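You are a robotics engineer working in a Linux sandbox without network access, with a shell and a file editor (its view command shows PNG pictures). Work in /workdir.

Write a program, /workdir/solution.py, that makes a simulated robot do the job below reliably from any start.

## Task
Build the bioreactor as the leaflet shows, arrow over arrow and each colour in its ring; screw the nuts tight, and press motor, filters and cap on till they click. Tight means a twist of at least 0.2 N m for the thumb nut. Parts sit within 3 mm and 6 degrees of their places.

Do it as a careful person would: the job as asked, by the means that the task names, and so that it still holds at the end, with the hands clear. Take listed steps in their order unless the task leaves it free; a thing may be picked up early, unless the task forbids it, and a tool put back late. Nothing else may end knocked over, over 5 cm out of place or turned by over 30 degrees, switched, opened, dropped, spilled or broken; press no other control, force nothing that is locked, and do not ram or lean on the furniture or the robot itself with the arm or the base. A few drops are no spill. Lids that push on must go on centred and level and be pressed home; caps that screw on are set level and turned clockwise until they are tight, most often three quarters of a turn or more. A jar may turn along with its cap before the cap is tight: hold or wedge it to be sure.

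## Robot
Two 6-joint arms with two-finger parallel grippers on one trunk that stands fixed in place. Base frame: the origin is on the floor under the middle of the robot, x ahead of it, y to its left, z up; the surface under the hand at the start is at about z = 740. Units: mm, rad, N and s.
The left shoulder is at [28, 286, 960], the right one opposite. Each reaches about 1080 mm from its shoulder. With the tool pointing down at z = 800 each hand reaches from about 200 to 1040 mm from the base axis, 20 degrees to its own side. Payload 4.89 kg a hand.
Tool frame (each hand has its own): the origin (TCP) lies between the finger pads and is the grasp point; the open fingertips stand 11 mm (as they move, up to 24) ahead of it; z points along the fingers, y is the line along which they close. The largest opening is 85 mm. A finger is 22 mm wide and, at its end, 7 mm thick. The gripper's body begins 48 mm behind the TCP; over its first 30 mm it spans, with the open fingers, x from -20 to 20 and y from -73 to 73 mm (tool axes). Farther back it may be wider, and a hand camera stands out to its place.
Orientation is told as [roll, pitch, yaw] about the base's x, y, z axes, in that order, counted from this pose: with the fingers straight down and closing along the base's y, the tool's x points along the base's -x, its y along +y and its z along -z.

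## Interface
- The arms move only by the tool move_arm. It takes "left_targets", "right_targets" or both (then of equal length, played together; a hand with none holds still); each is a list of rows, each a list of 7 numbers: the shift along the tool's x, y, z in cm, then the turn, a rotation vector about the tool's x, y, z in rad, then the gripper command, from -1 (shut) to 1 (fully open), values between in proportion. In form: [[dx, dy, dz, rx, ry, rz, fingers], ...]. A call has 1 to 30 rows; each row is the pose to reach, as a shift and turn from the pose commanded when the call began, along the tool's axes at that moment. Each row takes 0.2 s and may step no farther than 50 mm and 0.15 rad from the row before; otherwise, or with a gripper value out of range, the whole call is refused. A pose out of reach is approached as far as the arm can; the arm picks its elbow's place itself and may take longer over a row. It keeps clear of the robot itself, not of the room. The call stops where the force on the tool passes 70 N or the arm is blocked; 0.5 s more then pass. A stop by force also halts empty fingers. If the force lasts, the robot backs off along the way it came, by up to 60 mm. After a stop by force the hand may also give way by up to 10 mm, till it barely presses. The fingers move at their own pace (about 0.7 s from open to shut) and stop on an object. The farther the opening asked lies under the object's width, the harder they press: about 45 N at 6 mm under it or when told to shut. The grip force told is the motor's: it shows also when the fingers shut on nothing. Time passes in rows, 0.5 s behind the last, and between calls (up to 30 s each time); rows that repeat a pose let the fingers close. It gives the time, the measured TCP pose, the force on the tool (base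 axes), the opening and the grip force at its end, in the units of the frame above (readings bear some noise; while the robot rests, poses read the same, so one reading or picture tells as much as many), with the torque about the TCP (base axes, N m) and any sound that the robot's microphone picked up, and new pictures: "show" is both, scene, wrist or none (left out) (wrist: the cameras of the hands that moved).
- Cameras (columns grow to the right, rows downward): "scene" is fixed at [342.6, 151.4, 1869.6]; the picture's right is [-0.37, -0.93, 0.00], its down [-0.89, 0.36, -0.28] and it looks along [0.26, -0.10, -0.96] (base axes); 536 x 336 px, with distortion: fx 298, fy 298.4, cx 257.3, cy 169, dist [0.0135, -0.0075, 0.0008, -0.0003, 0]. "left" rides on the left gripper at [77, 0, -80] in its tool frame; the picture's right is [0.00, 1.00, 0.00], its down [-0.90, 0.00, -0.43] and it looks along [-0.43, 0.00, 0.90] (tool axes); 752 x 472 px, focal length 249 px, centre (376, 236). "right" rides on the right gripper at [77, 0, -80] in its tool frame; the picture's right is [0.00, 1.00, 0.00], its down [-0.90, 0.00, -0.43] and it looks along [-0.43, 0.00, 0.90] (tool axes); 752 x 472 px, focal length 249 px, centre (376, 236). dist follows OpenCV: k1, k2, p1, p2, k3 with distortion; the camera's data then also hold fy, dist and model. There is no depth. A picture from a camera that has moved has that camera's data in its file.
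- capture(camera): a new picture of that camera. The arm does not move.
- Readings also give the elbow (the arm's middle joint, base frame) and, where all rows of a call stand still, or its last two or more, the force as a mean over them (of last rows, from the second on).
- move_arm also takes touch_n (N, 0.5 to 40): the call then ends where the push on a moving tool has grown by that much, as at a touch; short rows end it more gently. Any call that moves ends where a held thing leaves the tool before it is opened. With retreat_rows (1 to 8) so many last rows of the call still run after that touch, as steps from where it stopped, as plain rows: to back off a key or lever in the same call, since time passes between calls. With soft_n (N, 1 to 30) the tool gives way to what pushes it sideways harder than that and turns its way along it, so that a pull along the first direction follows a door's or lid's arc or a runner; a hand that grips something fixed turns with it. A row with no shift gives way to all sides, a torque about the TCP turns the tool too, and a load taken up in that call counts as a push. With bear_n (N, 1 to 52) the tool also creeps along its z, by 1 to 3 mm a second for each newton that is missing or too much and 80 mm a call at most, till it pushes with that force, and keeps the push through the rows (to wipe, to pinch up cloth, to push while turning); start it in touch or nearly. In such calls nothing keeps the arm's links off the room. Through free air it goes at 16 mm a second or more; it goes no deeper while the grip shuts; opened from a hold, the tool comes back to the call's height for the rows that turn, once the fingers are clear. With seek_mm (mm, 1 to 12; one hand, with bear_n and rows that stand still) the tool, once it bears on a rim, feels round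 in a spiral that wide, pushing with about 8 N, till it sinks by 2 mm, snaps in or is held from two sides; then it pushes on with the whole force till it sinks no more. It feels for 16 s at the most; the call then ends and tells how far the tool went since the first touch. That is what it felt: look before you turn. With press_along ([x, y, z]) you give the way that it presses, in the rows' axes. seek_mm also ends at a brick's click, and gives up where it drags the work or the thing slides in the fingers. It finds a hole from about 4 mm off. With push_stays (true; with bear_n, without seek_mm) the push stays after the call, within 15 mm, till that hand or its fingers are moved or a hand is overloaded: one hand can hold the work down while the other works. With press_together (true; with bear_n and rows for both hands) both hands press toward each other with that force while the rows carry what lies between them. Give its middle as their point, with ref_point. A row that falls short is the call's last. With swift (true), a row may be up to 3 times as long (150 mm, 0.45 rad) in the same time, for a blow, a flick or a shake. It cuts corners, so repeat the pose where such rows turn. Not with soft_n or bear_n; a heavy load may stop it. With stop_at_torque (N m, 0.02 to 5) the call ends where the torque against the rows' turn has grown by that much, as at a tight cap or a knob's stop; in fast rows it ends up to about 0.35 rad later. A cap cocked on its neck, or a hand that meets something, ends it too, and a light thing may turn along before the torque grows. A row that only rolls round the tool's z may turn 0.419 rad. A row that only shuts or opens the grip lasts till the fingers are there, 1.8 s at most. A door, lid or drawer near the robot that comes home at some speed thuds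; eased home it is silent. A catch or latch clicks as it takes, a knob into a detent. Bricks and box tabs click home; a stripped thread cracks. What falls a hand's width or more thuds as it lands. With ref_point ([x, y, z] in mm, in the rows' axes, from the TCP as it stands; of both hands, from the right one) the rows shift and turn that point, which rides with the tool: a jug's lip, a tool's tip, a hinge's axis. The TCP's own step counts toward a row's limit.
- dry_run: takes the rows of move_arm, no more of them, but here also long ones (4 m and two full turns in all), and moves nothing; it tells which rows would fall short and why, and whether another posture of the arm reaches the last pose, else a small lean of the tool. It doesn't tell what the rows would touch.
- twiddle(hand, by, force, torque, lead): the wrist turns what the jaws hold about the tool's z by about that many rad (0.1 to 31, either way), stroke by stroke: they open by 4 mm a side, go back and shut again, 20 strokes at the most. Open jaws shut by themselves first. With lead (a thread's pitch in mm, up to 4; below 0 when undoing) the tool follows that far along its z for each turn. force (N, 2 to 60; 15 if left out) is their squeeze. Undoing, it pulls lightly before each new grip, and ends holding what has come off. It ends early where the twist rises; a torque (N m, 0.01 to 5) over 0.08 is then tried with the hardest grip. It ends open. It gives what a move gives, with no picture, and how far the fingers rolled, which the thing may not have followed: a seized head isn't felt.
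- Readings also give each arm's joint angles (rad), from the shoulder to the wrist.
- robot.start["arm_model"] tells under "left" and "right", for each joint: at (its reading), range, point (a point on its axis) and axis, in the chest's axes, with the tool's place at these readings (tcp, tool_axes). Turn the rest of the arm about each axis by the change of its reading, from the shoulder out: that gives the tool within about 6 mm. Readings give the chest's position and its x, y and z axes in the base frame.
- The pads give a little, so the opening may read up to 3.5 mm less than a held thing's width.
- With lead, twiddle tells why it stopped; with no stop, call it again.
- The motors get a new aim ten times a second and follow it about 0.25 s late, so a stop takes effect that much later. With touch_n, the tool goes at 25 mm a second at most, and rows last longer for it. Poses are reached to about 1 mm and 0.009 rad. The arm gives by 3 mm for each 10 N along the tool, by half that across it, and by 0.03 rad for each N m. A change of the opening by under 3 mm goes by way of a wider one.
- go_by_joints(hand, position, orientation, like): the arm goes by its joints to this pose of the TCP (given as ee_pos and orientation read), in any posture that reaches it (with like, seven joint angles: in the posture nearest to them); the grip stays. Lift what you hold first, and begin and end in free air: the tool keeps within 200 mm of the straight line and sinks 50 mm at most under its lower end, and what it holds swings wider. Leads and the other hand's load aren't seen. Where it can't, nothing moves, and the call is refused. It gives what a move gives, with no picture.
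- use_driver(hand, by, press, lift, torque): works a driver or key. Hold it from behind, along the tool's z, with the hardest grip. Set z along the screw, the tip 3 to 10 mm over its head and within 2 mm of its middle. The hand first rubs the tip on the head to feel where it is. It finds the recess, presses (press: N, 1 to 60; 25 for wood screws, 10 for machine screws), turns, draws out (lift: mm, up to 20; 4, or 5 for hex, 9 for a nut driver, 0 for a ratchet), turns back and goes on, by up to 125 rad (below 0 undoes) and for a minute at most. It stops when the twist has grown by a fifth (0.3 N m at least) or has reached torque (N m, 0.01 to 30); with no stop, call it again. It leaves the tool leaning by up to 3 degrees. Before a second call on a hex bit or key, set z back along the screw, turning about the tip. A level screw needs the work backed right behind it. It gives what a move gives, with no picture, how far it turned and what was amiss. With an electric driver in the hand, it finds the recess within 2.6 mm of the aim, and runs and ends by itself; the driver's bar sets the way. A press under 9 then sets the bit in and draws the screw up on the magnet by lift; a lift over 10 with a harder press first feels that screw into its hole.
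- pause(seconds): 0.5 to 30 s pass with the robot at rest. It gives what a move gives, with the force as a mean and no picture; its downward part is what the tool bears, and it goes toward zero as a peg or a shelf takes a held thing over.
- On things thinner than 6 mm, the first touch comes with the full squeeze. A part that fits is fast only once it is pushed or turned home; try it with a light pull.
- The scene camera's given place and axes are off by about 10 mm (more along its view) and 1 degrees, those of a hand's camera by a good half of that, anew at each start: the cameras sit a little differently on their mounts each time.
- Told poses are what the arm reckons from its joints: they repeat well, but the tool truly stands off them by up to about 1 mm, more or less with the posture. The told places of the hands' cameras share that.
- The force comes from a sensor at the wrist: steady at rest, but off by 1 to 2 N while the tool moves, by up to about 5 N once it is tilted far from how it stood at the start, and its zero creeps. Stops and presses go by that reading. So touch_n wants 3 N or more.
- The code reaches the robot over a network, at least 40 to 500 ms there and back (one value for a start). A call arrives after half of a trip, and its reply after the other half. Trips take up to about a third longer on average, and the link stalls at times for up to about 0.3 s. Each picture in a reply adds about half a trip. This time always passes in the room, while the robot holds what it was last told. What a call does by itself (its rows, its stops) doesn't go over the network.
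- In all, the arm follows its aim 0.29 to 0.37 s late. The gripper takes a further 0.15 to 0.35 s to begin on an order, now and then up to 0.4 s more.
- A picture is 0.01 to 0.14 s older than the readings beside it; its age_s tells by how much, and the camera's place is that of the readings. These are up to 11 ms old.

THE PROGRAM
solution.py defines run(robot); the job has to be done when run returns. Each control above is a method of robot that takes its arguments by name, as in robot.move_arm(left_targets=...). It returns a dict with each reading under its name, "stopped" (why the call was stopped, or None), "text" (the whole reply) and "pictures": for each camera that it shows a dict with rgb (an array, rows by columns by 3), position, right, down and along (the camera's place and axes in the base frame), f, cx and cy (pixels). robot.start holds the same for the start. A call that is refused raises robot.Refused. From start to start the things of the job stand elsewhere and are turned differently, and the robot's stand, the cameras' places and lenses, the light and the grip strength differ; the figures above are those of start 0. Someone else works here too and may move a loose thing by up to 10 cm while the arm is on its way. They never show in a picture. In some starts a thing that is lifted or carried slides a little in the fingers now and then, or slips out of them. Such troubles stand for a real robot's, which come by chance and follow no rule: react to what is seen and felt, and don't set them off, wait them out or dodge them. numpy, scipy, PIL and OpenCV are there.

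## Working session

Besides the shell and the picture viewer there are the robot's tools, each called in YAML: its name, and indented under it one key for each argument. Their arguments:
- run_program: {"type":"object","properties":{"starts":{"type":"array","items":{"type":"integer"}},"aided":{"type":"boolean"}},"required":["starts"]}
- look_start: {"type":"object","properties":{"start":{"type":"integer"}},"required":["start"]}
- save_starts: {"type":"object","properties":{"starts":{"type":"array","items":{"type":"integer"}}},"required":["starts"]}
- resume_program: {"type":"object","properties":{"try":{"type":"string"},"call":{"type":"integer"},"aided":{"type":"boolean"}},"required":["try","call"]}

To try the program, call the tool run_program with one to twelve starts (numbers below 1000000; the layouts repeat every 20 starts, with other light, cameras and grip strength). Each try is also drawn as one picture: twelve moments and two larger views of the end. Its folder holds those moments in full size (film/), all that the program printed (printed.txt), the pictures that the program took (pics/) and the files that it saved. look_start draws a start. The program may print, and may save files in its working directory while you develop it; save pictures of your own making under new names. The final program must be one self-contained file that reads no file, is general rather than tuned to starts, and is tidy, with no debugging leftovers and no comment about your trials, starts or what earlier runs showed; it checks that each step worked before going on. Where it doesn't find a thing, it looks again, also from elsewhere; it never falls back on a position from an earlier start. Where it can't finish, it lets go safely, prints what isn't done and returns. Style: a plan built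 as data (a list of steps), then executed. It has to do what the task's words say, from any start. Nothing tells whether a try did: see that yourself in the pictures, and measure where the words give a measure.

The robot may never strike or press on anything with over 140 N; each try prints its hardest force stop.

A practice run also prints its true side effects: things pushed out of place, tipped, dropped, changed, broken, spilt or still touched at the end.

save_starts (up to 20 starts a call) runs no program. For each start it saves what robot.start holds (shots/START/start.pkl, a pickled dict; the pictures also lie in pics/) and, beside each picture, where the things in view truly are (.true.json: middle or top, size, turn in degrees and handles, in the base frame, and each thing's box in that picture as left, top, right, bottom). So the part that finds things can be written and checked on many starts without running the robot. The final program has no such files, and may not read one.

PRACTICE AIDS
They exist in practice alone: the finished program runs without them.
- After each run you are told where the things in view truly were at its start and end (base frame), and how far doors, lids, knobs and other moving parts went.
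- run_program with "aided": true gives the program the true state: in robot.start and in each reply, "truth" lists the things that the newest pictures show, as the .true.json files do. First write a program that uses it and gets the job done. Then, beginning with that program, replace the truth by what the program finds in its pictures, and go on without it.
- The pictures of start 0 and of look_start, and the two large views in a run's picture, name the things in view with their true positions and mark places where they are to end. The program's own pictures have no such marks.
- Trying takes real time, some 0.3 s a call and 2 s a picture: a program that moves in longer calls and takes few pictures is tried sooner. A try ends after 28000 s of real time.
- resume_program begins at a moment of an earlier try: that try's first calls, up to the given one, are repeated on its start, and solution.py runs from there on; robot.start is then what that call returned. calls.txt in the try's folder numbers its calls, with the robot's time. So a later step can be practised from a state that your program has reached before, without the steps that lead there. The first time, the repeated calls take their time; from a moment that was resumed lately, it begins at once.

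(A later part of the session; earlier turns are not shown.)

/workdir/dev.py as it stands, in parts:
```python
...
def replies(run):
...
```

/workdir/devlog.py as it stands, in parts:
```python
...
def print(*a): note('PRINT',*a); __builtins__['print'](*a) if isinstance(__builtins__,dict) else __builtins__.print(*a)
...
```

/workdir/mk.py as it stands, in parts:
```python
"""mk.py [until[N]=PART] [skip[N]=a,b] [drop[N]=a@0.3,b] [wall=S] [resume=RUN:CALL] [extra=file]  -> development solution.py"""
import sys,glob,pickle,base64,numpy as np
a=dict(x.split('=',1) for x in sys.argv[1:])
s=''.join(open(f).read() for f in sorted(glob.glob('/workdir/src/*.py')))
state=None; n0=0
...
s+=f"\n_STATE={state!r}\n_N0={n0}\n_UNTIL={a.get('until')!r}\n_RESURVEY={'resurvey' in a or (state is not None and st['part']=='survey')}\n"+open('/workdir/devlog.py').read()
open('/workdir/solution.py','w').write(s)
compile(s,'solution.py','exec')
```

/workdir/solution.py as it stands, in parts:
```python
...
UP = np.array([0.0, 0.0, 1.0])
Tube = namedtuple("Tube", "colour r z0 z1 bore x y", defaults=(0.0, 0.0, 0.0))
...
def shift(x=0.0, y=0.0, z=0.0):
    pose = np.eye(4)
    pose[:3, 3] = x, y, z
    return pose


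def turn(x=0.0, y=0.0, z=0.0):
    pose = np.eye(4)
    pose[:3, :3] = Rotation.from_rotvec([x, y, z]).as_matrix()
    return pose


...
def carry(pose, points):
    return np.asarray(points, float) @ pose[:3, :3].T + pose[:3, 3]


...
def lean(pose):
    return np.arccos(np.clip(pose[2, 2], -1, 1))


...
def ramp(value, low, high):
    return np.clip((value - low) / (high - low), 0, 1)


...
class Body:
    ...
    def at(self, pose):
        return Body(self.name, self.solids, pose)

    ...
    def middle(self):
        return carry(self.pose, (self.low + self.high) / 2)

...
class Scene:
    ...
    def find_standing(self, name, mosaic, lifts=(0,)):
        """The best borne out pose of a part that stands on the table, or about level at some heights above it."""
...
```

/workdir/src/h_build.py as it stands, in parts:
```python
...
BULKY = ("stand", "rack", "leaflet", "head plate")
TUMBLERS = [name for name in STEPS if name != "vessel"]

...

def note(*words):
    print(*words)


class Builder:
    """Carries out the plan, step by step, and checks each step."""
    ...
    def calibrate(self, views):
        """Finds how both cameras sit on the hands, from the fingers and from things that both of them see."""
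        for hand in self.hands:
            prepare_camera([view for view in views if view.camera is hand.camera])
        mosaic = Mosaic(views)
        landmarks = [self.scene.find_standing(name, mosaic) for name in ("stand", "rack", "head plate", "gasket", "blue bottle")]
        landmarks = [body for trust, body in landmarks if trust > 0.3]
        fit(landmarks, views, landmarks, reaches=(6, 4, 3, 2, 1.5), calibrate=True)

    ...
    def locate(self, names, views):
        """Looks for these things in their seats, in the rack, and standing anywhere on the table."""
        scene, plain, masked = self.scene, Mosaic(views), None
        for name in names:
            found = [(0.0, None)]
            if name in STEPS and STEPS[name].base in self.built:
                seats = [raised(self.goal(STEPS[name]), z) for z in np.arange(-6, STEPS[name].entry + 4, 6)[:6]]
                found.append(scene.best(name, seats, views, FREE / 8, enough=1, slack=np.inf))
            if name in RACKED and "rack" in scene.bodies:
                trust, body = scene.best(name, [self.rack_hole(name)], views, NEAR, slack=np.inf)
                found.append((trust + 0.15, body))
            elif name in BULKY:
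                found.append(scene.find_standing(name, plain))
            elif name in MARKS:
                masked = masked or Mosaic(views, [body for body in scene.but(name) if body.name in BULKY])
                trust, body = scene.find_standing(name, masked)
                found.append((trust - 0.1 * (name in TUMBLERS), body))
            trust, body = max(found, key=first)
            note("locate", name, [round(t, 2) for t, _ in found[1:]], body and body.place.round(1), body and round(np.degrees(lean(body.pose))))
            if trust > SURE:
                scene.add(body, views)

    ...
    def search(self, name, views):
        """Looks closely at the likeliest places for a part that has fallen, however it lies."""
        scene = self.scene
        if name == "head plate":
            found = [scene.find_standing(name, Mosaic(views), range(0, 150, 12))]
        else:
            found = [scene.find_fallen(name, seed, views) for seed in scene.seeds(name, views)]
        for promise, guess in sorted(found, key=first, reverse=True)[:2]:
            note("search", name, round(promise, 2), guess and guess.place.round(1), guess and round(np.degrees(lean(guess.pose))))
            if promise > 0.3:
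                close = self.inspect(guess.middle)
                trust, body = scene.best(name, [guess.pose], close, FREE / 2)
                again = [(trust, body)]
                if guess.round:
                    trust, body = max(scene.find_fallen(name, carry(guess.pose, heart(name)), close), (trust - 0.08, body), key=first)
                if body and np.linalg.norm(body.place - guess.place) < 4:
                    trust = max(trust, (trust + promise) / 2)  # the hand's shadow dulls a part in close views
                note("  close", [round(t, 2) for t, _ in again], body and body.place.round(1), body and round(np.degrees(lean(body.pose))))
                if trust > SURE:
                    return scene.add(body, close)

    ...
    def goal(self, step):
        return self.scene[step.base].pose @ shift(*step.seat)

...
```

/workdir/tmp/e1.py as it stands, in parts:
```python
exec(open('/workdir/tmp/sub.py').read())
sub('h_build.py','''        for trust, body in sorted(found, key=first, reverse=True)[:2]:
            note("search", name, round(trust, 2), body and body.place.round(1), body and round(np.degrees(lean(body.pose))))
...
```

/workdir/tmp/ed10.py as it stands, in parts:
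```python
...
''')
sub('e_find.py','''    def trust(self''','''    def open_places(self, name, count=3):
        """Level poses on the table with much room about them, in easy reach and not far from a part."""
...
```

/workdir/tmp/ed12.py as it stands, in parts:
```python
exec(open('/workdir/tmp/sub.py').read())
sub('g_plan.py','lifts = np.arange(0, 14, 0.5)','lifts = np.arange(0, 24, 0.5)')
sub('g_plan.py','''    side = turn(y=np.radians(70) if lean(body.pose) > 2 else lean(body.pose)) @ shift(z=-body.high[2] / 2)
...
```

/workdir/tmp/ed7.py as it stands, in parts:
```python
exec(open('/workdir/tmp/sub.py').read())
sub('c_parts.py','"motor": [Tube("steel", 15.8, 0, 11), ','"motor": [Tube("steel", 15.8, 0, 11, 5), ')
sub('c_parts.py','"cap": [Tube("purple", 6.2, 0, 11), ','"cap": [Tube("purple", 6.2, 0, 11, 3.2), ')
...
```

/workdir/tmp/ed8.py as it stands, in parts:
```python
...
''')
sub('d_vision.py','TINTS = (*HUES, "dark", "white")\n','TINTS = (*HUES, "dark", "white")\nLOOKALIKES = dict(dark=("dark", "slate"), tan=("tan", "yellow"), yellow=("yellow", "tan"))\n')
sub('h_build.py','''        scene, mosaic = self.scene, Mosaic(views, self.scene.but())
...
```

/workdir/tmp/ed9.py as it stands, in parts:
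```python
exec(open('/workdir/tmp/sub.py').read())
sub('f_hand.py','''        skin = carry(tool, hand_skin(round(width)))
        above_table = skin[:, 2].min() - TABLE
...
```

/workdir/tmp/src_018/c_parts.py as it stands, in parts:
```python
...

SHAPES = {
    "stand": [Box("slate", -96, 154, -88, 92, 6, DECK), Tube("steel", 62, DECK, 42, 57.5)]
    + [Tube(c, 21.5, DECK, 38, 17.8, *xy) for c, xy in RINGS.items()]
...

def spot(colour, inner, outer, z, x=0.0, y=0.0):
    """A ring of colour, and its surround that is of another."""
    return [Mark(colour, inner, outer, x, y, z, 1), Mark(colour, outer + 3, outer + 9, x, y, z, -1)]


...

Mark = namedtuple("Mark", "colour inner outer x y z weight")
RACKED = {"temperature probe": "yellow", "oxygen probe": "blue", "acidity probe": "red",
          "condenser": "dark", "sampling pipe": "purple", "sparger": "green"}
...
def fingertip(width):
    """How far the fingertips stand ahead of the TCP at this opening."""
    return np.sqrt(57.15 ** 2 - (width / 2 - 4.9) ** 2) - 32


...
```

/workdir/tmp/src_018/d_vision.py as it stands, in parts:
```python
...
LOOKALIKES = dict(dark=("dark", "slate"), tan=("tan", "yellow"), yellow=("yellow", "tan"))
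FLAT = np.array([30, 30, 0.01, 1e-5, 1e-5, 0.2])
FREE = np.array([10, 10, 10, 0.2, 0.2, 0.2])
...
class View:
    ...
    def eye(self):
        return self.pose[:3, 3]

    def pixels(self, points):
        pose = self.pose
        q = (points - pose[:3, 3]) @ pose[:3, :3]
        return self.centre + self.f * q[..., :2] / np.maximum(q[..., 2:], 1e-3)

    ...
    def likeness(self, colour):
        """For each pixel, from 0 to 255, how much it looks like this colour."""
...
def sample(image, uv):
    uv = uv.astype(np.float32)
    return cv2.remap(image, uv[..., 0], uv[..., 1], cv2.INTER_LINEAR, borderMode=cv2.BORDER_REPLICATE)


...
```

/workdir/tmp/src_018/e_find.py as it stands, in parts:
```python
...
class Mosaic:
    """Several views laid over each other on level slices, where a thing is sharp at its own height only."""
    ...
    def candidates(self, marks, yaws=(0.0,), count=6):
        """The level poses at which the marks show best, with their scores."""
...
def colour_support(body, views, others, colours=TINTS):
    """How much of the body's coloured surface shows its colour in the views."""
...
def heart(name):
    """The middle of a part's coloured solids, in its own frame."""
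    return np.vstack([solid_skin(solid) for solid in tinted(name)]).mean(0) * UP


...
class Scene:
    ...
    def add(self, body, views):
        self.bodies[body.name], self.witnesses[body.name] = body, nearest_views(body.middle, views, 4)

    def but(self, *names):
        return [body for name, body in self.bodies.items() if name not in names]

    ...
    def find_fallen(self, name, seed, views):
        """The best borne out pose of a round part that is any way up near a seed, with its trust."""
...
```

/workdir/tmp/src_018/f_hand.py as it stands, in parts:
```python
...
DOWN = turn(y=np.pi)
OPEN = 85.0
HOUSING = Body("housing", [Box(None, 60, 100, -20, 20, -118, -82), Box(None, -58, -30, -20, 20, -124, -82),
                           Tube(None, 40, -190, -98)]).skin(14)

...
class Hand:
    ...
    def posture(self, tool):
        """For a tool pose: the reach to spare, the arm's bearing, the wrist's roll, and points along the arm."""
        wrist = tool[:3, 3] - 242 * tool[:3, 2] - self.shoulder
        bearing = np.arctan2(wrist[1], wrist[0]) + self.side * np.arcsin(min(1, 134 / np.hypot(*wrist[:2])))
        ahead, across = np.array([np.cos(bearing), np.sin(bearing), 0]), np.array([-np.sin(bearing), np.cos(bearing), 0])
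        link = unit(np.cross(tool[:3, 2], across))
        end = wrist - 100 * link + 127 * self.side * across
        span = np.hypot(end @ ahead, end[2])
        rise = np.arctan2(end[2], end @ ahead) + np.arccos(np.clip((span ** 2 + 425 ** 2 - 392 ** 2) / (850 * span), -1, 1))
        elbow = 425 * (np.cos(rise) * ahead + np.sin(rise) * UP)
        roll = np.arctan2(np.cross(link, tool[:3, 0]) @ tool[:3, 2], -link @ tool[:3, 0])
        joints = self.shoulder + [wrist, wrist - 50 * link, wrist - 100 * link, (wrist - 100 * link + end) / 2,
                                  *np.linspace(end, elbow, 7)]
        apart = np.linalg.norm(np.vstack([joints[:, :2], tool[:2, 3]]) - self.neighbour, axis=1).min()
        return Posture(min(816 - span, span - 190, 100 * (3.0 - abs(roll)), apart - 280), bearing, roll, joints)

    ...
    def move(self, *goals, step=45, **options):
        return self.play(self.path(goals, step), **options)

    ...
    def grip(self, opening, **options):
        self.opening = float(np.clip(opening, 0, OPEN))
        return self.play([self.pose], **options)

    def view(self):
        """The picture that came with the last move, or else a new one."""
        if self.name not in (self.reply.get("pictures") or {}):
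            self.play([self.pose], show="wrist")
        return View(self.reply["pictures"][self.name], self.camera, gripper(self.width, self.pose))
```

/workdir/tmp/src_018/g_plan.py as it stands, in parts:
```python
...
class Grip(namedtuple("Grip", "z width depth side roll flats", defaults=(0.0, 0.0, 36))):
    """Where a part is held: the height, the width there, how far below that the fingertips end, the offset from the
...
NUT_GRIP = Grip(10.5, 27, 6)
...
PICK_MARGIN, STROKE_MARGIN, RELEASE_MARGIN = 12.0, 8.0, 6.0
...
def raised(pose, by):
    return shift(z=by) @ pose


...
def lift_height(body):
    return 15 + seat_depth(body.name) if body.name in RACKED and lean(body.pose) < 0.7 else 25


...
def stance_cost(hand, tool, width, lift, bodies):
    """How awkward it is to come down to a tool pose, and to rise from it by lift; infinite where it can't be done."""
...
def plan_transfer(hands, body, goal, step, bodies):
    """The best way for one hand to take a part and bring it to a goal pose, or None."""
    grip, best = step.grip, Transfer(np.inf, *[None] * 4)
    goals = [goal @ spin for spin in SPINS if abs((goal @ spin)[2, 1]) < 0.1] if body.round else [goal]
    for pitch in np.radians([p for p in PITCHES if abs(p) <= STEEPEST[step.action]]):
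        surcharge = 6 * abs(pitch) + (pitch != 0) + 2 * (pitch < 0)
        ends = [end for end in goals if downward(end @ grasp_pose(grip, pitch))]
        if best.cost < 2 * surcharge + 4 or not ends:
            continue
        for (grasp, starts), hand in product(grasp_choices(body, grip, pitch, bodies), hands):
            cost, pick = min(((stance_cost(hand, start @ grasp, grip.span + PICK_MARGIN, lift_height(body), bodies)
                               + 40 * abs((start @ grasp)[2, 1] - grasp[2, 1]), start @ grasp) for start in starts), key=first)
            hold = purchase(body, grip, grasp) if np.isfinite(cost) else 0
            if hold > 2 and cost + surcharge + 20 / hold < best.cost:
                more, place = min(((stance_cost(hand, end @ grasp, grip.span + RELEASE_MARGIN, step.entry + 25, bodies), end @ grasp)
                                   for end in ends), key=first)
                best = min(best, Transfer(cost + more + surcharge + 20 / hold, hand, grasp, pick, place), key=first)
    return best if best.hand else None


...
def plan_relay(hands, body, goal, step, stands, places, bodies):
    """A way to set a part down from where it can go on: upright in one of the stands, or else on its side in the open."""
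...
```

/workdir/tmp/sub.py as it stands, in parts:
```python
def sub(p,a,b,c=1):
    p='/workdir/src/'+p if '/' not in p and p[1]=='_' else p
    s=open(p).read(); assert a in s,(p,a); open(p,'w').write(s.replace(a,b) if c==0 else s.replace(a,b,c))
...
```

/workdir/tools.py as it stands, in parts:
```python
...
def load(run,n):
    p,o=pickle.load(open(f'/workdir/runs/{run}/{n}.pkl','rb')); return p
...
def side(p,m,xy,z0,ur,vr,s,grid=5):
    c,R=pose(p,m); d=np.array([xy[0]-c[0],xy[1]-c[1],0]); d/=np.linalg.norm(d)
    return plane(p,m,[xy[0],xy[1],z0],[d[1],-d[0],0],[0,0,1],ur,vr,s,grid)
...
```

```bash
cd /workdir; for r in runs/019*; do n=$(basename $r); echo "== $n: $(./lg $n 'step head plate' 'nut 1 cpu' | grep -E 'refit stand|lowered|sought|PRINT' | sed -E 's/ >> refit stand ([0-9.]+) ([0-9]+) \[([^]]*)\] (.*)/(\1 \2: \3 ; \4)/; s/ >> (lowered|sought) \[([^]]*)\].*/\1[\2]/; s/ -?0\. +;/;/' | tr '\n' ' ' | cut -c1-500)"; done; ./lg 019_start28 "step gasket" "step head" | head -70
```

```text
== 019_start20: (0.58 538:  0.29 -0.15; -0.0009) (0.66 13:  1.33 0.49; 0.0085) (0.7 15:  1.69 0.61; 0.0039) lowered[ 0.19 -0.05 -0.78] (0.61 79:  0.96 0.01; 0.0014) 
== 019_start21: (0.69 565: -0. -0.16; -0.0001)  >> PRINT head plate: the head plate slipped (0.68 554:  0.31 0.02; -0.0023) (0.76 19:  0.6 -1.74; 0.0024) (0.74 18:  0.77 -1.51; 0.0022) lowered[-0.21 0.27 0.39] (0.6 90: -0.1 0.04; 0.0054) 
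== 019_start22: (0.67 688: -0.06 0.14; -0.0015)  >> PRINT head plate: the head plate slipped (0.69 691:  0.07 -0.; 0.0007) (0.75 62:  0.43 0.13; 0.0001) (0.75 69:  0.49 0.2; 0.0) lowered[ 0.35 -0.68 -0.3 ] (0.69 145:  0.17 -0.11; 0.0005) 
== 019_start27: (0.45 498: -0.35 -0.09; 0.0062) (0.68 19: -1.07 -1.61; -0.0029) (0.61 25: -1.21 -1.55; -0.0032) lowered[ 0.15 -0.03 -0.35] (0.5 93:  0.63 -0.98; -0.0035) 
== 019_start28: (0.51 455:  0.41 -0.32; -0.0076) (0.67 13:  1.05 -1.68; 0.0034) (0.64 14:  0.94 -1.66; 0.0033) lowered[ 0.21 -0.21 -1.08] (0.36 89: 0.13 0.32; -0.0097) 
== 019_start29: (0.63 629: -0.37 0.15; 0.0026) (0.73 65:  0.66 -0.55; 0.0033) (0.72 86:  0.56 -0.64; 0.0051) lowered[ 0.04 -0.58 -0.31] (0.74 178: -0.32 -0.13; -0.0004) 
== 019_start30: (0.68 734:  0.35 -1.38; -0.0008) (0.61 222:  0.2 -0.19; -0.0007) (0.6 241: -0.05 -0.23; -0.0019) lowered[ 0.73 0.27 -0.48] (0.61 283: -0.22 -0.38; -0.0006) 
== 019_start31: (0.67 543: -0.32 -0.05; -0.0017) (0.58 9:  1.19 -1.73; 0.0032) (0.43 14: -0.14 0.76; -0.0051) lowered[ 0.61 -0.06 -0.18] (0.52 77: -0.28 -0.46; 0.0063) 
== 019_start33: (0.7 706:  0.71 -0.92; -0.0014) (0.75 94:  0.29 0.14; -0.0044) (0.79 101:  0.55 0.1; -0.0052) lowered[ 0.42 -0.28 -0.72] (0.68 200: -0.19 0.02; -0.0017) 
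== 019_start34: (0.55 639:  0.01 0.36; 0.0009) (0.61 136:  0.52 -0.4; 0.0058) (0.54 149:  0.43 -0.37; 0.0045) lowered[-0.36 -0.33 -1.43] (0.54 259: -0.98 0.11; -0.0042) 
== 019_start35: (0.63 555:  0.42 -0.05; -0.0015) (0.73 17:  0.54 -1.26; 0.0038) (0.73 17:  0.34 -1.33; 0.0027) lowered[-0.97 -0. -0.38] (0.67 88: -0.05 -1.45; -0.0006) 
== 019_start38: (0.59 463: -0.54 0.04; -0.0002) (0.83 38:  0.98 -1.2; 0.0022) (0.8 39:  0.88 -1.35; 0.0019) lowered[0.39 0.29 0.95] (0.57 87:  0.46 -1.05; 0.0018) 
 >> step gasket left 10.6 pitch 0
#86 l P -> t=294.1 p=[591.1,284.3,809.2] o=[0.002,0.0,0.002] F=[0.2,0.1,0.7] Tz=0.0 w=27.2 g=0.0
 >> refit gasket 0.46 356 [ 0.3 0.31 -0. ] -0.0
#87 l P touch_n=5 -> t=296.6 p=[591.7,284.1,771.6] o=[0.002,0.0,0.002] F=[0.4,0.3,0.2] Tz=0.0 w=27.2 g=0.0
 >> refit gasket 0.02 285 [ 1.23 0.11 -0. ] -0.0
 >> PRINT gasket: the gasket is not where it was
#88 l P -> t=298.8 p=[591.6,284.0,827.1] o=[0.002,0.0,0.002] F=[0.1,0.1,-0.2] Tz=-0.02 w=27.2 g=0.1
 >> STATE 88 survey cpu 54 wall 441
 >> locate leaflet [(0.42)] [929.8 307. 740. ] 0
 >> locate gasket [(0.05), (0.75)] [598. 173. 740.] 0
 >> locate leaflet [(0.42)] [929.6 307.3 740. ] 0
 >> locate leaflet [(0.4)] [929.8 307.4 740. ] 0
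 >> STATE 128 gasket cpu 75 wall 617
 >> step gasket left 10.6 pitch 0
#129 l P -> t=468.3 p=[607.5,226.8,808.5] o=[0.0,0.0,-0.178] F=[0.1,0.4,0.7] Tz=0.0 w=26.7 g=0.1
 >> refit gasket 0.51 351 [ 0.55 -0.04 -0. ] -0.1745
#130 l P touch_n=5 -> t=470.7 p=[607.9,226.6,771.5] o=[0.0,0.0,-0.176] F=[0.5,0.2,0.7] Tz=0.0 w=26.7 g=0.1
 >> refit gasket 0.37 286 [ 0.37 0.12 -0. ] -0.1745
#131 l -> t=472.1 p=[607.9,226.6,771.4] o=[0.0,0.0,-0.167] F=[0.6,-0.3,0.7] Tz=0.01 w=16.0 g=28.8
#132 l -> t=473.4 p=[607.9,226.8,796.0] o=[0.0,0.0,-0.167] F=[0.3,-0.3,0.0] Tz=-0.01 w=16.0 g=28.2
#133 l P -> t=477.4 p=[769.1,98.2,901.6] o=[0.002,-0.002,-0.176] F=[-0.1,0.3,0.4] Tz=0.01 w=16.0 g=29.1
 >> in hand | 0.32 [-0.1 0.4 0.1] [-1. -0. -0.] | 0.39 [-0.2 0.3 0.9] [-8. -0. -0.] | 0.16 [-0.3 0.2 1.2] [-10. -17. -0.]
 >> refit stand 0.43 544 [-0.21 0.23 -0. ] 0.0031
 >> refit vessel 0.53 53 [-0.04 0.04 -0. ] -0.0
#134 l P -> t=479.4 p=[769.4,99.5,893.5] o=[-0.007,-0.002,-0.176] F=[-0.1,0.0,0.4] Tz=0.0 w=16.0 g=28.9
 >> in hand | 0.51 [-0.2 0.2 -0. ] [ 0. -0. -0.] | 0.46 [-0.2 0.2 -0.1] [-1. -0. -0.] | 0.21 [-0.3 0.1 0. ] [-2. -7. 0.]
 >> refit stand 0.43 559 [-0.01 0.14 -0. ] -0.0013
 >> refit vessel 0.57 29 [ 0.01 0.12 -0. ] 0.0
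#135 l touch_n=5 -> t=481.4 p=[768.3,99.6,891.4] o=[-0.007,0.0,-0.176] F=[0.0,0.1,0.5] Tz=0.01 w=16.0 g=28.6
#136 l touch_n=5 -> t=482.7 p=[769.3,98.6,887.1] o=[-0.011,0.005,-0.177] F=[0.1,-0.3,0.5] Tz=0.0 w=16.0 g=28.4
#137 l touch_n=5 -> t=485.8 p=[768.8,100.1,877.4] o=[-0.009,0.002,-0.167] F=[0.6,0.0,1.4] Tz=0.0 w=16.0 g=29.0 STOP=13 touch
 >> lowered [-0.07 0.71 0.44] [-0.001 0.001 0.007]
#138 l -> t=487.1 p=[768.8,100.1,877.4] o=[-0.009,0.002,-0.167] F=[0.6,0.2,0.3] Tz=0.0 w=22.0 g=0.1
#139 l P -> t=489.0 p=[768.6,100.1,932.3] o=[-0.009,0.002,-0.167] F=[-0.3,0.4,0.3] Tz=-0.02 w=22.0 g=0.0
 >> refit stand 0.51 516 [-0.44 -0.01 -0. ] 0.0023
 >> refit vessel 0.0 0 [0. 0. 0.] 0.0
 >> refit gasket 0.72 366 [ 1.01 0.7 -0. ] 0.0
 >> STATE 139 head plate cpu 85 wall 663
```

```bash
cd /workdir; python3 - <<'E'
import glob,re,collections
D=collections.defaultdict(list); C=collections.defaultdict(list)
for f in sorted(glob.glob('runs/01[789]*/calls.log')):
    L=open(f).read().replace('np.float64','').split('\n'); seen=set()
    for l in L:
        m=re.match(r'\s*>> locate (.*?) \[(.*?)\]',l)
        if m and m.group(1) not in seen:
            seen.add(m.group(1)); t=[float(x) for x in re.findall(r'-?\d\.\d+',m.group(2))]
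            if t: D[m.group(1)].append((max(t),f[5:-10]))
        m=re.match(r'\s*>> confirm (.*?) (\d\.\d+)',l)
        if m: C[m.group(1)].append((float(m.group(2)),f[5:-10]))
for k,v in D.items(): print(k,[(t,n[1:3]+'/'+n[9:]) for t,n in sorted(v)[:5]],'median',sorted(v)[len(v)//2][0])
print()
for k,v in C.items(): print(k,[(t,n[1:3]+'/'+n[9:]) for t,n in sorted(v)[:5]],'median',sorted(v)[len(v)//2][0])
E
```

```text
stand [(0.66, '17/28'), (0.66, '19/28'), (0.69, '18/34'), (0.69, '19/34'), (0.7, '17/34')] median 0.74
rack [(0.64, '17/39'), (0.66, '18/39'), (0.66, '19/38'), (0.67, '19/29'), (0.68, '17/38')] median 0.73
leaflet [(0.38, '19/28'), (0.41, '17/28'), (0.44, '19/20'), (0.46, '18/20'), (0.47, '19/34')] median 0.53
head plate [(0.64, '17/28'), (0.65, '19/28'), (0.67, '17/36'), (0.67, '17/38'), (0.68, '17/34')] median 0.7
strip [(0.64, '17/31'), (0.64, '19/31'), (0.66, '19/20'), (0.68, '18/20'), (0.69, '18/30')] median 0.78
vessel [(0.64, '19/28'), (0.65, '17/28'), (0.66, '18/27'), (0.67, '18/34'), (0.68, '17/34')] median 0.77
gasket [(0.77, '19/30'), (0.78, '18/32'), (0.79, '17/35'), (0.79, '18/30'), (0.79, '19/35')] median 0.83
stirrer [(0.11, '19/20'), (0.18, '18/20'), (0.22, '17/31'), (0.22, '19/31'), (0.53, '17/39')] median 0.62
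temperature probe [(0.83, '18/20'), (0.84, '17/31'), (0.85, '19/20'), (0.85, '19/30'), (0.85, '19/31')] median 0.93
oxygen probe [(0.84, '17/31'), (0.84, '19/31'), (0.88, '18/20'), (0.88, '19/20'), (0.9, '18/32')] median 0.94
acidity probe [(0.88, '18/30'), (0.89, '19/28'), (0.89, '19/30'), (0.91, '17/28'), (0.91, '17/34')] median 0.95
condenser [(0.51, '18/30'), (0.52, '19/30'), (0.68, '19/35'), (0.7, '17/35'), (0.71, '19/20')] median 0.85
sampling pipe [(0.6, '19/30'), (0.61, '18/30'), (0.74, '18/32'), (0.75, '18/20'), (0.78, '19/20')] median 0.88
sparger [(0.51, '18/30'), (0.52, '19/30'), (0.66, '19/31'), (0.67, '18/32'), (0.69, '17/31')] median 0.81
green bottle [(0.53, '18/32'), (0.54, '18/20'), (0.56, '18/39'), (0.56, '19/20'), (0.56, '19/30')] median 0.64
yellow bottle [(0.52, '19/28'), (0.53, '17/28'), (0.53, '18/34'), (0.55, '17/34'), (0.55, '18/30')] median 0.65
blue bottle [(0.54, '18/30'), (0.54, '19/31'), (0.56, '19/30'), (0.57, '17/31'), (0.59, '17/39')] median 0.64
motor [(0.54, '17/28'), (0.56, '19/28'), (0.57, '19/35'), (0.59, '17/35'), (0.62, '17/39')] median 0.65
nut 1 [(0.73, '17/28'), (0.73, '18/34'), (0.73, '19/28'), (0.74, '19/34'), (0.75, '17/38')] median 0.79
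nut 2 [(0.66, '19/28'), (0.69, '17/28'), (0.73, '19/30'), (0.74, '17/31'), (0.74, '17/34')] median 0.78
nut 3 [(0.73, '17/37'), (0.73, '18/29'), (0.73, '18/34'), (0.73, '19/34'), (0.74, '17/34')] median 0.78
cap [(0.56, '17/28'), (0.57, '19/28'), (0.58, '18/32'), (0.63, '19/31'), (0.64, '18/26')] median 0.69
exhaust filter [(0.61, '19/28'), (0.62, '19/30'), (0.63, '18/30'), (0.63, '19/27'), (0.64, '19/31')] median 0.67
air filter [(0.28, '18/32'), (0.57, '18/34'), (0.59, '17/34'), (0.59, '18/30'), (0.6, '19/34')] median 0.67

stand [(0.51, '18/32'), (0.52, '18/32'), (0.53, '18/32'), (0.54, '18/32'), (0.55, '18/30')] median 0.69
rack [(0.6, '17/39'), (0.62, '17/39'), (0.63, '17/39'), (0.64, '17/39'), (0.65, '17/39')] median 0.72
leaflet [(0.5, '18/30'), (0.51, '18/32'), (0.51, '18/32'), (0.52, '18/27'), (0.52, '18/32')] median 0.57
strip [(0.59, '17/31'), (0.6, '18/32'), (0.62, '18/32'), (0.63, '18/32'), (0.69, '17/39')] median 0.74
exhaust filter [(0.7, '17/35'), (0.72, '18/30'), (0.72, '18/32'), (0.73, '18/30'), (0.73, '18/30')] median 0.77
head plate [(0.63, '19/28'), (0.69, '17/34'), (0.7, '18/30'), (0.7, '18/30'), (0.7, '19/33')] median 0.71
gasket [(0.83, '19/33'), (0.85, '17/35'), (0.85, '19/33'), (0.89, '17/34'), (0.89, '18/22')] median 0.89
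stirrer [(0.63, '18/39'), (0.68, '17/35'), (0.68, '18/30'), (0.69, '17/34'), (0.69, '19/28')] median 0.71
temperature probe [(0.68, '18/30'), (0.7, '17/39'), (0.72, '18/39'), (0.73, '17/39'), (0.73, '18/30')] median 0.77
oxygen probe [(0.7, '18/30'), (0.72, '18/30'), (0.73, '18/39'), (0.74, '17/35'), (0.75, '17/39')] median 0.78
acidity probe [(0.7, '18/30'), (0.71, '18/39'), (0.73, '18/30'), (0.73, '18/30'), (0.74, '17/39')] median 0.77
condenser [(0.33, '18/30'), (0.39, '18/30'), (0.45, '18/30'), (0.61, '18/39'), (0.62, '17/35')] median 0.68
sampling pipe [(0.44, '18/30'), (0.48, '18/30'), (0.49, '18/30'), (0.65, '17/39'), (0.65, '18/39')] median 0.73
sparger [(0.41, '18/30'), (0.42, '18/30'), (0.47, '18/30'), (0.59, '17/34'), (0.6, '17/34')] median 0.65
motor [(0.68, '19/28'), (0.69, '17/35'), (0.69, '18/27'), (0.69, '18/30'), (0.7, '17/34')] median 0.74
nut 1 [(0.81, '17/34'), (0.81, '17/34'), (0.82, '17/34'), (0.83, '17/34'), (0.85, '17/34')] median 0.87
nut 2 [(0.76, '17/34'), (0.77, '17/34'), (0.77, '19/28'), (0.79, '17/34'), (0.79, '17/34')] median 0.84
nut 3 [(0.78, '17/34'), (0.79, '17/34'), (0.8, '17/34'), (0.8, '17/34'), (0.82, '17/34')] median 0.85
cap [(0.68, '18/30'), (0.7, '19/28'), (0.71, '18/30'), (0.72, '17/34'), (0.72, '18/30')] median 0.76
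air filter [(0.68, '17/34'), (0.69, '17/34'), (0.69, '17/34'), (0.69, '17/34'), (0.69, '17/34')] median 0.74
vessel [(0.71, '19/33'), (0.73, '19/33'), (0.8, '18/22'), (0.81, '18/39'), (0.83, '17/35')] median 0.8
green bottle [(0.65, '17/35'), (0.72, '18/22')] median 0.72
blue bottle [(0.68, '18/22'), (0.7, '18/39'), (0.71, '17/35')] median 0.7
```

```bash
cd /workdir; cat > tmp/e2.py <<'E'
exec(open('/workdir/tmp/sub.py').read())
sub('h_build.py','''                again = [(trust, body)]
''','')
sub('h_build.py','''note("  close", [round(t, 2) for t, _ in again], ''','''note("  close", round(trust, 2), ''')
sub('h_build.py','''                found.append(scene.find_standing(name, plain))
''','''                trust, body = scene.find_standing(name, plain)
                found.append((trust + 0.15 * (name == "leaflet"), body))
''')
E
python3 tmp/e2.py
cat > final.py <<'E'
"""final.py -> the clean solution.py"""
import glob,re,ast
s=''.join(open(f).read() for f in sorted(glob.glob('/workdir/src/*.py')))
s=s.replace('def note(*words):\n    print(*words)\n\n\n','')
s=re.sub(r'(?m)^ +note\(.*\n','',s)
assert 'note(' not in s
compile(s,'solution.py','exec')
open('/workdir/solution.py','w').write(s)
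tree=ast.parse(s)
used={n.id for n in ast.walk(tree) if isinstance(n,ast.Name) and isinstance(n.ctx,ast.Load)}|{n.attr for n in ast.walk(tree) if isinstance(n,ast.Attribute) and isinstance(n.ctx,ast.Load)}
for n in ast.walk(tree):
    if isinstance(n,(ast.FunctionDef,ast.ClassDef)) and n.name not in used and not n.name.startswith('__'): print('unused def',n.name)
    if isinstance(n,ast.Attribute) and isinstance(n.ctx,ast.Store) and n.attr not in used: print('unused attr',n.attr)
    if isinstance(n,ast.FunctionDef):
        loads={m.id for m in ast.walk(n) if isinstance(m,ast.Name) and isinstance(m.ctx,ast.Load)}
        for m in ast.walk(n):
            if isinstance(m,ast.Name) and isinstance(m.ctx,ast.Store) and m.id not in loads and m.id!='_': print('unused local',n.name,m.id)
        for a in n.args.args:
            if a.arg not in loads and a.arg!='self': print('unused arg',n.name,a.arg)
for n in tree.body:
    for m in ast.walk(n) if isinstance(n,ast.Assign) else ():
        if isinstance(m,ast.Name) and isinstance(m.ctx,ast.Store) and m.id not in used and m.id!='_': print('unused global',m.id)
    if isinstance(n,(ast.Import,ast.ImportFrom)):
        for a in n.names:
            if (a.asname or a.name) not in used: print('unused import',a.name)
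print(len(s.split('\n')),'lines; longest',max(map(len,s.split('\n'))), sum(len(l)>120 for l in s.split('\n')),'over 120')
E
python3 final.py; awk 'length>120{print FILENAME": "FNR": "length": "$0}' solution.py; ls shots; grep -n -i -A6 leaflet shots/8/pics/*scene*.true.json | head -30
```

```text
unused def run
1737 lines; longest 134 32 over 120
solution.py: 210: 121:     return [Tube(None, 16, 0, 1.4), Tube("label", 16.9, 1.4, 53), Tube(None, 14, 53, 60), Tube(colour, 12.2, 60.2, 72.5)]
solution.py: 223: 129:     return [Tube("white", 6, 0, 11.5, 3), Tube(None, 13.6, 11.7, 19.5), Tube(colour, 14, 13.1, 18.7), Tube("white", 3, 20.5, 26),
solution.py: 224: 134:             Tube(None, 2, 26, 30.5), Tube("white", 1.9, 30.6, 30.6), Tube("white", 13.7, 11.8, 11.8), Tube("white", 13.7, 19.5, 19.5)]
solution.py: 250: 123:     "stirrer": [Tube(None, 16, 0, 13), Tube("steel", 3, 13, 76), Tube("tan", 17.8, 77, 97), Tube("tan", 20.9, 97.5, 101.3),
solution.py: 257: 132:     "motor": [Tube("steel", 15.8, 0, 11, 5), Tube("dark", 15.8, 11, 45.6), Tube(None, 14, 45.6, 47.6), Tube("dark", 14, 47.6, 47.6),
solution.py: 290: 130:     "strip": [Mark("glass", 0, 2, x, y, 10, 1 if abs(y) == 15 else -1) for x in (-70, -28, 28, 70) for y in (-26, -15, 0, 15, 26)]
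solution.py: 294: 129:     "vessel": [Mark("glass", 56, 63, 0, 0, 90, 1), Mark("glass", 66, 72, 0, 0, 90, -0.5), Mark("glass", 42, 49, 0, 0, 90, -0.5)],
solution.py: 419: 125:                 like = ramp(abs((hue - middle + 180) % 360 - 180), 1.5 * width, width) * ramp(value * saturation, 0.05, 0.12)
solution.py: 573: 123:                 both = cv2.warpPerspective(cv2.merge([view.likeness(colour) * mask, 255 * mask]), warp, self.x.shape[::-1],
solution.py: 596: 129:             score = sum(cv2.warpAffine(image, np.c_[np.eye(2), -carry(turn(z=yaw), [*xy, 0])[:2] / self.cell], image.shape[::-1])
solution.py: 625: 121:                     total += weight * sample(view.likeness(solid.colour), view.pixels(seen)[None]).sum(dtype=float) / 255
solution.py: 676: 122:     """The likeliest distinct poses of a round part whose colours are near a seed, refined from many attitudes at once."""
solution.py: 757: 121:             found += [(score, shift(z=z) @ pose) for score, pose in mosaic.candidates(marks, yaws, 3 if turning else 12)]
solution.py: 861: 121:         ahead, across = np.array([np.cos(bearing), np.sin(bearing), 0]), np.array([-np.sin(bearing), np.cos(bearing), 0])
solution.py: 865: 124:         rise = np.arctan2(end[2], end @ ahead) + np.arccos(np.clip((span ** 2 + 425 ** 2 - 392 ** 2) / (850 * span), -1, 1))
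solution.py: 1007: 124:     *[Step("set", f"{c} bottle", "stand", (*RINGS[c], DECK), 14, Grip(66, 24.5, 5.5)) for c in ("yellow", "green", "blue")],
solution.py: 1011: 126:     *[Step(action, nut, "head plate", (*xy, 14), 6, NUT_GRIP) for nut, xy in zip(NUTS, STUDS) for action in ("set", "screw")],
solution.py: 1029: 131: SURVEY = dict(left=[(760, 420, 1060, -20), (770, 170, 1060, -90), (520, 150, 1040, 0), (600, 300, 1040, 90), (520, 480, 1040, 10)],
solution.py: 1058: 124:     tips = [(x, side * (grip.width / 2 + y), fingertip(grip.width)) for x in (-11, 11) for y in (1, 12) for side in (1, -1)]
solution.py: 1141: 127:                                + 40 * abs((start @ grasp)[2, 1] - grasp[2, 1]), start @ grasp) for start in starts), key=first)
solution.py: 1144: 133:                 more, place = min(((stance_cost(hand, end @ grasp, grip.span + RELEASE_MARGIN, step.entry + 25, bodies), end @ grasp)
solution.py: 1151: 122:     """The hand and the grasp that turn a nut best, upright if they can, and the tool pose in the middle of its stroke."""
solution.py: 1172: 122:     """A way to set a part down from where it can go on: upright in one of the stands, or else on its side in the open."""
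solution.py: 1303: 129:         landmarks = [self.scene.find_standing(name, mosaic) for name in ("stand", "rack", "head plate", "gasket", "blue bottle")]
solution.py: 1389: 134:                     trust, body = max(scene.find_fallen(name, carry(guess.pose, heart(name)), close), (trust - 0.08, body), key=first)
solution.py: 1399: 127:             green = [colour_support(scene[names[0]].at(scene[name].pose), views, scene.but(name), ["green"]) for name in names]
solution.py: 1417: 130:         """The body as a close view shows it, and how far that is to be trusted; a view that hides it tells nothing against it."""
solution.py: 1452: 125:                 if hand.move(*[raised(tool, z) for z in heights], step=5, touch_n=5, show="wrist" if heights[0] else "none"):
solution.py: 1488: 125:         """Lowers the tool until it touches, setting it right again just before the entry; gives its height over the seat."""
solution.py: 1641: 128:         return step.action != "click" and keyed and lean(offset) < 0.1 and np.hypot(*offset[:2, 3]) < 2.5 and offset[2, 3] < 2.5
solution.py: 1647: 122:         relay, way = plan_relay(self.hands, scene[step.part], self.goal(step), step, stands, places, scene.but(step.part))
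solution.py: 1736: 124:     print("Not done: " + ", ".join(f"{step.action} {step.part}" for step in steps) if steps else "The bioreactor is built.")
0
1
10
11
12
13
14
15
16
17
18
19
2
3
4
5
6
7
8
9
```

```bash
cd /workdir; cp solution.py tmp/before_tidy.py; cat tmp/sub.py; cat > tmp/e3.py <<'E'
exec(open('/workdir/tmp/sub.py').read())
c='c_parts.py'
sub(c,'''    return [Tube(None, 16, 0, 1.4), Tube("label", 16.9, 1.4, 53), Tube(None, 14, 53, 60), Tube(colour, 12.2, 60.2, 72.5)]''',
'''    return [Tube(None, 16, 0, 1.4), Tube("label", 16.9, 1.4, 53), Tube(None, 14, 53, 60),
            Tube(colour, 12.2, 60.2, 72.5)]''')
sub(c,'''    return [Tube("white", 6, 0, 11.5, 3), Tube(None, 13.6, 11.7, 19.5), Tube(colour, 14, 13.1, 18.7), Tube("white", 3, 20.5, 26),
            Tube(None, 2, 26, 30.5), Tube("white", 1.9, 30.6, 30.6), Tube("white", 13.7, 11.8, 11.8), Tube("white", 13.7, 19.5, 19.5)]''',
'''    return [Tube("white", 6, 0, 11.5, 3), Tube(None, 13.6, 11.7, 19.5), Tube(colour, 14, 13.1, 18.7),
            Tube("white", 3, 20.5, 26), Tube(None, 2, 26, 30.5), Tube("white", 1.9, 30.6, 30.6),
            Tube("white", 13.7, 11.8, 11.8), Tube("white", 13.7, 19.5, 19.5)]''')
sub(c,'''Tube("tan", 17.8, 77, 97), Tube("tan", 20.9, 97.5, 101.3),
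                Tube("tan", 14.8''','''Tube("tan", 17.8, 77, 97),
                Tube("tan", 20.9, 97.5, 101.3), Tube("tan", 14.8''')
sub(c,'''Tube(None, 14, 45.6, 47.6), Tube("dark", 14, 47.6, 47.6),
              Tube("steel", 3.9''','''Tube(None, 14, 45.6, 47.6),
              Tube("dark", 14, 47.6, 47.6), Tube("steel", 3.9''')
sub(c,'''1 if abs(y) == 15 else -1) for x in''','''1 if abs(y) == 15 else -1)
              for x in''')
sub(c,'''Mark("glass", 66, 72, 0, 0, 90, -0.5), Mark("glass", 42''','''Mark("glass", 66, 72, 0, 0, 90, -0.5),
               Mark("glass", 42''')
sub(c,'''def spot(colour, inner''','''# A ring of colour by which a standing thing is found; a weight below zero tells where the colour is not.
Mark = namedtuple("Mark", "colour inner outer x y z weight")


def spot(colour, inner''')
sub(c,'''Mark = namedtuple("Mark", "colour inner outer x y z weight")
RACKED''','''RACKED''')
sub(c,'''SHAPES = {
''','''# Each thing in its own frame, with the origin under its middle. A solid without a colour takes up room but shows no
# edges to go by.
SHAPES = {
''')
d='d_vision.py'
sub(d,'''                like = ramp(abs((hue - middle + 180) % 360 - 180), 1.5 * width, width) * ramp(value * saturation, 0.05, 0.12)
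''','''                off = abs((hue - middle + 180) % 360 - 180)
                like = ramp(off, 1.5 * width, width) * ramp(value * saturation, 0.05, 0.12)
''')
sub(d,'''FLAT = np.array([30''','''
# How far a fit may shift and turn a body along each axis: flat on the table, or freely.
FLAT = np.array([30''')
e='e_find.py'
sub(e,'''                both = cv2.warpPerspective(cv2.merge([view.likeness(colour) * mask, 255 * mask]), warp, self.x.shape[::-1],
                                           flags=cv2.INTER_LINEAR | cv2.WARP_INVERSE_MAP)
''','''                both = cv2.warpPerspective(cv2.merge([view.likeness(colour) * mask, 255 * mask]), warp,
                                           self.x.shape[::-1], flags=cv2.INTER_LINEAR | cv2.WARP_INVERSE_MAP)
''')
sub(e,'''            score = sum(cv2.warpAffine(image, np.c_[np.eye(2), -carry(turn(z=yaw), [*xy, 0])[:2] / self.cell], image.shape[::-1])
                        for xy, image in spots.items())
''','''            score = sum(cv2.warpAffine(image, np.c_[np.eye(2), -carry(turn(z=yaw), [*xy, 0])[:2] / self.cell],
                                       image.shape[::-1]) for xy, image in spots.items())
''')
sub(e,'''                    total += weight * sample(view.likeness(solid.colour), view.pixels(seen)[None]).sum(dtype=float) / 255
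''','''                    likeness = sample(view.likeness(solid.colour), view.pixels(seen)[None])
                    total += weight * likeness.sum(dtype=float) / 255
''')
sub(e,'''"""The likeliest distinct poses of a round part whose colours are near a seed, refined from many attitudes at once."""''',
'''"""The likeliest distinct poses of a round part whose colours are near a seed, refined from many attitudes."""''')
sub(e,'''            found += [(score, shift(z=z) @ pose) for score, pose in mosaic.candidates(marks, yaws, 3 if turning else 12)]
''','''            candidates = mosaic.candidates(marks, yaws, 3 if turning else 12)
            found += [(score, shift(z=z) @ pose) for score, pose in candidates]
''')
f='f_hand.py'
sub(f,'''OPEN = 85.0
''','''OPEN = 85.0
UPPER_ARM, FOREARM, WRIST_LINK, WRIST_TO_TCP = 425, 392, 100, 242
''')
sub(f,'''        wrist = tool[:3, 3] - 242 * tool[:3, 2] - self.shoulder''','''        wrist = tool[:3, 3] - WRIST_TO_TCP * tool[:3, 2] - self.shoulder''')
sub(f,'''        ahead, across = np.array([np.cos(bearing), np.sin(bearing), 0]), np.array([-np.sin(bearing), np.cos(bearing), 0])
''','''        ahead = np.array([np.cos(bearing), np.sin(bearing), 0])
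        across = np.array([-ahead[1], ahead[0], 0])
''')
sub(f,'''        end = wrist - 100 * link + 127 * self.side * across
        span = np.hypot(end @ ahead, end[2])
        rise = np.arctan2(end[2], end @ ahead) + np.arccos(np.clip((span ** 2 + 425 ** 2 - 392 ** 2) / (850 * span), -1, 1))
        elbow = 425 * (np.cos(rise) * ahead + np.sin(rise) * UP)
''','''        knuckle = wrist - WRIST_LINK * link
        end = knuckle + 127 * self.side * across
        span = np.hypot(end @ ahead, end[2])
        bend = np.arccos(np.clip((span ** 2 + UPPER_ARM ** 2 - FOREARM ** 2) / (2 * UPPER_ARM * span), -1, 1))
        rise = np.arctan2(end[2], end @ ahead) + bend
        elbow = UPPER_ARM * (np.cos(rise) * ahead + np.sin(rise) * UP)
''')
sub(f,'''        joints = self.shoulder + [wrist, wrist - 50 * link, wrist - 100 * link, (wrist - 100 * link + end) / 2,
''','''        joints = self.shoulder + [wrist, (wrist + knuckle) / 2, knuckle, (knuckle + end) / 2,
''')
g='g_plan.py'
sub(g,'''Grip(66, 24.5, 5.5)) for c in''','''Grip(66, 24.5, 5.5))
      for c in''')
sub(g,'''6, NUT_GRIP) for nut, xy''','''6, NUT_GRIP)
      for nut, xy''')
sub(g,'''SURVEY = dict(left=[(760, 420, 1060, -20), (770, 170, 1060, -90), (520, 150, 1040, 0), (600, 300, 1040, 90), (520, 480, 1040, 10)],
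              right=[(520, -170, 1040, 0), (780, -190, 1060, 80), (850, -380, 1030, 150), (790, -430, 1040, 0),
                     (620, -280, 1040, -90), (520, -480, 1040, -15)])''',
'''SURVEY = dict(left=[(760, 420, 1060, -20), (770, 170, 1060, -90), (520, 150, 1040, 0),
                    (600, 300, 1040, 90), (520, 480, 1040, 10)],
              right=[(520, -170, 1040, 0), (780, -190, 1060, 80), (850, -380, 1030, 150),
                     (790, -430, 1040, 0), (620, -280, 1040, -90), (520, -480, 1040, -15)])''')
sub(g,'''fingertip(grip.width)) for x in (-11, 11) for y''','''fingertip(grip.width))
            for x in (-11, 11) for y''')
sub(g,'''            cost, pick = min(((stance_cost(hand, start @ grasp, grip.span + PICK_MARGIN, lift_height(body), bodies)
                               + 40 * abs((start @ grasp)[2, 1] - grasp[2, 1]), start @ grasp) for start in starts), key=first)
''','''            picks = [start @ grasp for start in starts]
            cost, pick = min(((stance_cost(hand, tool, grip.span + PICK_MARGIN, lift_height(body), bodies)
                               + 40 * abs(tool[2, 1] - grasp[2, 1]), tool) for tool in picks), key=first)
''')
sub(g,'''                more, place = min(((stance_cost(hand, end @ grasp, grip.span + RELEASE_MARGIN, step.entry + 25, bodies), end @ grasp)
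                                   for end in ends), key=first)
''','''                places = [end @ grasp for end in ends]
                more, place = min(((stance_cost(hand, tool, grip.span + RELEASE_MARGIN, step.entry + 25, bodies), tool)
                                   for tool in places), key=first)
''')
sub(g,'''upright if they can, and the tool pose in the middle of its stroke."""''','''upright if they can, and the tool pose in mid-stroke."""''')
sub(g,'''"""A way to set a part down from where it can go on: upright in one of the stands, or else on its side in the open."""''',
'''"""A way to set a part down from where it can go on: upright in one of the stands, or else on its side."""''')
h='h_build.py'
sub(h,'''        mosaic = Mosaic(views)
        landmarks = [self.scene.find_standing(name, mosaic) for name in ("stand", "rack", "head plate", "gasket", "blue bottle")]
        landmarks = [body for trust, body in landmarks if trust > 0.3]
''','''        mosaic = Mosaic(views)
        found = [self.scene.find_standing(name, mosaic) for name in LANDMARKS]
        landmarks = [body for trust, body in found if trust > 0.3]
''')
sub(h,'''TUMBLERS = [''','''LANDMARKS = ("stand", "rack", "head plate", "gasket", "blue bottle")
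TUMBLERS = [''')
sub(h,'''                    trust, body = max(scene.find_fallen(name, carry(guess.pose, heart(name)), close), (trust - 0.08, body), key=first)
''','''                    anew = scene.find_fallen(name, carry(guess.pose, heart(name)), close)
                    trust, body = max(anew, (trust - 0.08, body), key=first)
''')
sub(h,'''            green = [colour_support(scene[names[0]].at(scene[name].pose), views, scene.but(name), ["green"]) for name in names]
''','''            green = [colour_support(scene[names[0]].at(scene[name].pose), views, scene.but(name), ["green"])
                     for name in names]
''')
sub(h,'''"""The body as a close view shows it, and how far that is to be trusted; a view that hides it tells nothing against it."""''',
'''"""The body as a close view shows it, with its trust; a view that hides it tells nothing against it."""''')
sub(h,'''                if hand.move(*[raised(tool, z) for z in heights], step=5, touch_n=5, show="wrist" if heights[0] else "none"):
''','''                show = "wrist" if heights[0] else "none"
                if hand.move(*[raised(tool, z) for z in heights], step=5, touch_n=5, show=show):
''')
sub(h,'''"""Lowers the tool until it touches, setting it right again just before the entry; gives its height over the seat."""''',
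'''"""Lowers the tool until it touches, setting it right just before the entry. Gives its height over the seat."""''')
sub(h,'''        return step.action != "click" and keyed and lean(offset) < 0.1 and np.hypot(*offset[:2, 3]) < 2.5 and offset[2, 3] < 2.5
''','''        home = lean(offset) < 0.1 and np.hypot(*offset[:2, 3]) < 2.5 and offset[2, 3] < 2.5
        return step.action != "click" and keyed and home
''')
sub(h,'''        relay, way = plan_relay(self.hands, scene[step.part], self.goal(step), step, stands, places, scene.but(step.part))
''','''        others = scene.but(step.part)
        relay, way = plan_relay(self.hands, scene[step.part], self.goal(step), step, stands, places, others)
''')
sub(h,'''    print("Not done: " + ", ".join(f"{step.action} {step.part}" for step in steps) if steps else "The bioreactor is built.")
''','''    if steps:
        print("Not done:", ", ".join(f"{step.action} {step.part}" for step in steps))
    else:
        print("The bioreactor is built.")
''')
E
python3 tmp/e3.py; python3 final.py; awk 'length>120{print FILENAME": "FNR": "length": "$0}' solution.py; grep -n -B3 '^# -----' solution.py
```

```text
def sub(p,a,b,c=1):
    p='/workdir/src/'+p if '/' not in p and p[1]=='_' else p
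    s=open(p).read(); assert a in s,(p,a); open(p,'w').write(s.replace(a,b) if c==0 else s.replace(a,b,c))
def between(p,a,b,new):
    p='/workdir/src/'+p
    s=open(p).read(); i=s.index(a); j=s.index(b,i) if b else len(s); open(p,'w').write(s[:i]+new+s[j:])
unused def run
1770 lines; longest 120 0 over 120
12-import numpy as np
13-from scipy.spatial.transform import Rotation
14-
15:# ----------------------------------------------------------------------------- geometry
--
193-    return a + ((np.arange(n) + 0.5) / max(n, 1))[:, None] * (b - a), np.tile(unit(b - a), (n, 1))
194-
195-
196:# ----------------------------------------------------------------------------- the parts
--
332-    return Body("gripper", solids, pose)
333-
334-
335:# ----------------------------------------------------------------------------- pictures
--
561-    view.camera.mount = view.camera.mount @ shift(*offsets[np.sqrt(abs(across)).sum(1).argmax()])
562-
563-
564:# ----------------------------------------------------------------------------- finding things
--
810-    return sorted(showing, key=lambda view: np.linalg.norm(view.eye - point))[:count]
811-
812-
813:# ----------------------------------------------------------------------------- the arms
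--
998-        return View(self.reply["pictures"][self.name], self.camera, gripper(self.width, self.pose))
999-
1000-
1001:# ----------------------------------------------------------------------------- the plan
--
1052-                     (790, -430, 1040, 0), (620, -280, 1040, -90), (520, -480, 1040, -15)])
1053-
1054-
1055:# ----------------------------------------------------------------------------- choosing grasps and ways
--
1254-    return corners
1255-
1256-
1257:# ----------------------------------------------------------------------------- building
```

```bash
cd /workdir; cat > tmp/replaycheck.py <<'E'
import sys,pickle,cv2,numpy as np
run=sys.argv[1]
R=[]
with open(f'/workdir/runs/{run}/replies.pkl','rb') as f:
    while True:
        try: R.append(pickle.load(f))
        except EOFError: break
def dec(o):
    o=dict(o); o['pictures']={c:{**p,'rgb':cv2.imdecode(p['rgb'],1)} for c,p in o['pictures'].items()}; return o
class Rb:
    Refused=ValueError
    def __init__(s): s.start=dec(R[0][3]); s.i=0; s.worst=0
    def move_arm(s,**k):
        s.i+=1
        if s.i>=len(R): print('end of record; worst diff',s.worst); sys.exit()
        n,name,k0,o=R[s.i]
        assert set(k)==set(k0),(s.i,k,k0)
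        for a in k:
            if a.endswith('_targets'):
                assert np.shape(k[a])==np.shape(k0[a]),(s.i,np.shape(k[a]),np.shape(k0[a]))
                s.worst=max(s.worst,abs(np.array(k[a])-k0[a]).max())
        return dec(o)
g={}; exec(compile(open('/workdir/solution.py').read(),'solution.py','exec'),g)
r=Rb(); g['run'](r); print('returned at',r.i,'of',len(R)-1,'worst',r.worst)
E
(timeout 500 python3 tmp/replaycheck.py 019_start35 &  timeout 500 python3 tmp/replaycheck.py 019_start33; wait)
```

```text
end of record; worst diff 0
blue bottle: the blue bottle slipped
blue bottle: the blue bottle had to be set down first
gasket: the gasket slipped
end of record; worst diff 0
```

```bash
cd /workdir; python3 final.py; grep -c "note(\|_LOG\|pickle\|open(" solution.py; tail -20 solution.py; cp solution.py tmp/final_020.py
```

```text
unused def run
1770 lines; longest 120 0 over 120
0
                    hand.mishaps = hand.mishaps[-3:] + [hand.goal]
                    self.let_go(hand, step.grip)
                if step.part not in self.built:
                    self.scene.bodies.pop(step.part, None)
        return False


def run(robot):
    builder, steps = Builder(robot), list(PLAN)
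    try:
        while steps and builder.attempt(steps[0]):
            steps.pop(0)
        for hand in builder.hands:
            builder.park(hand)
    except Trouble as trouble:
        print(trouble)
    if steps:
        print("Not done:", ", ".join(f"{step.action} {step.part}" for step in steps))
    else:
        print("The bioreactor is built.")
```

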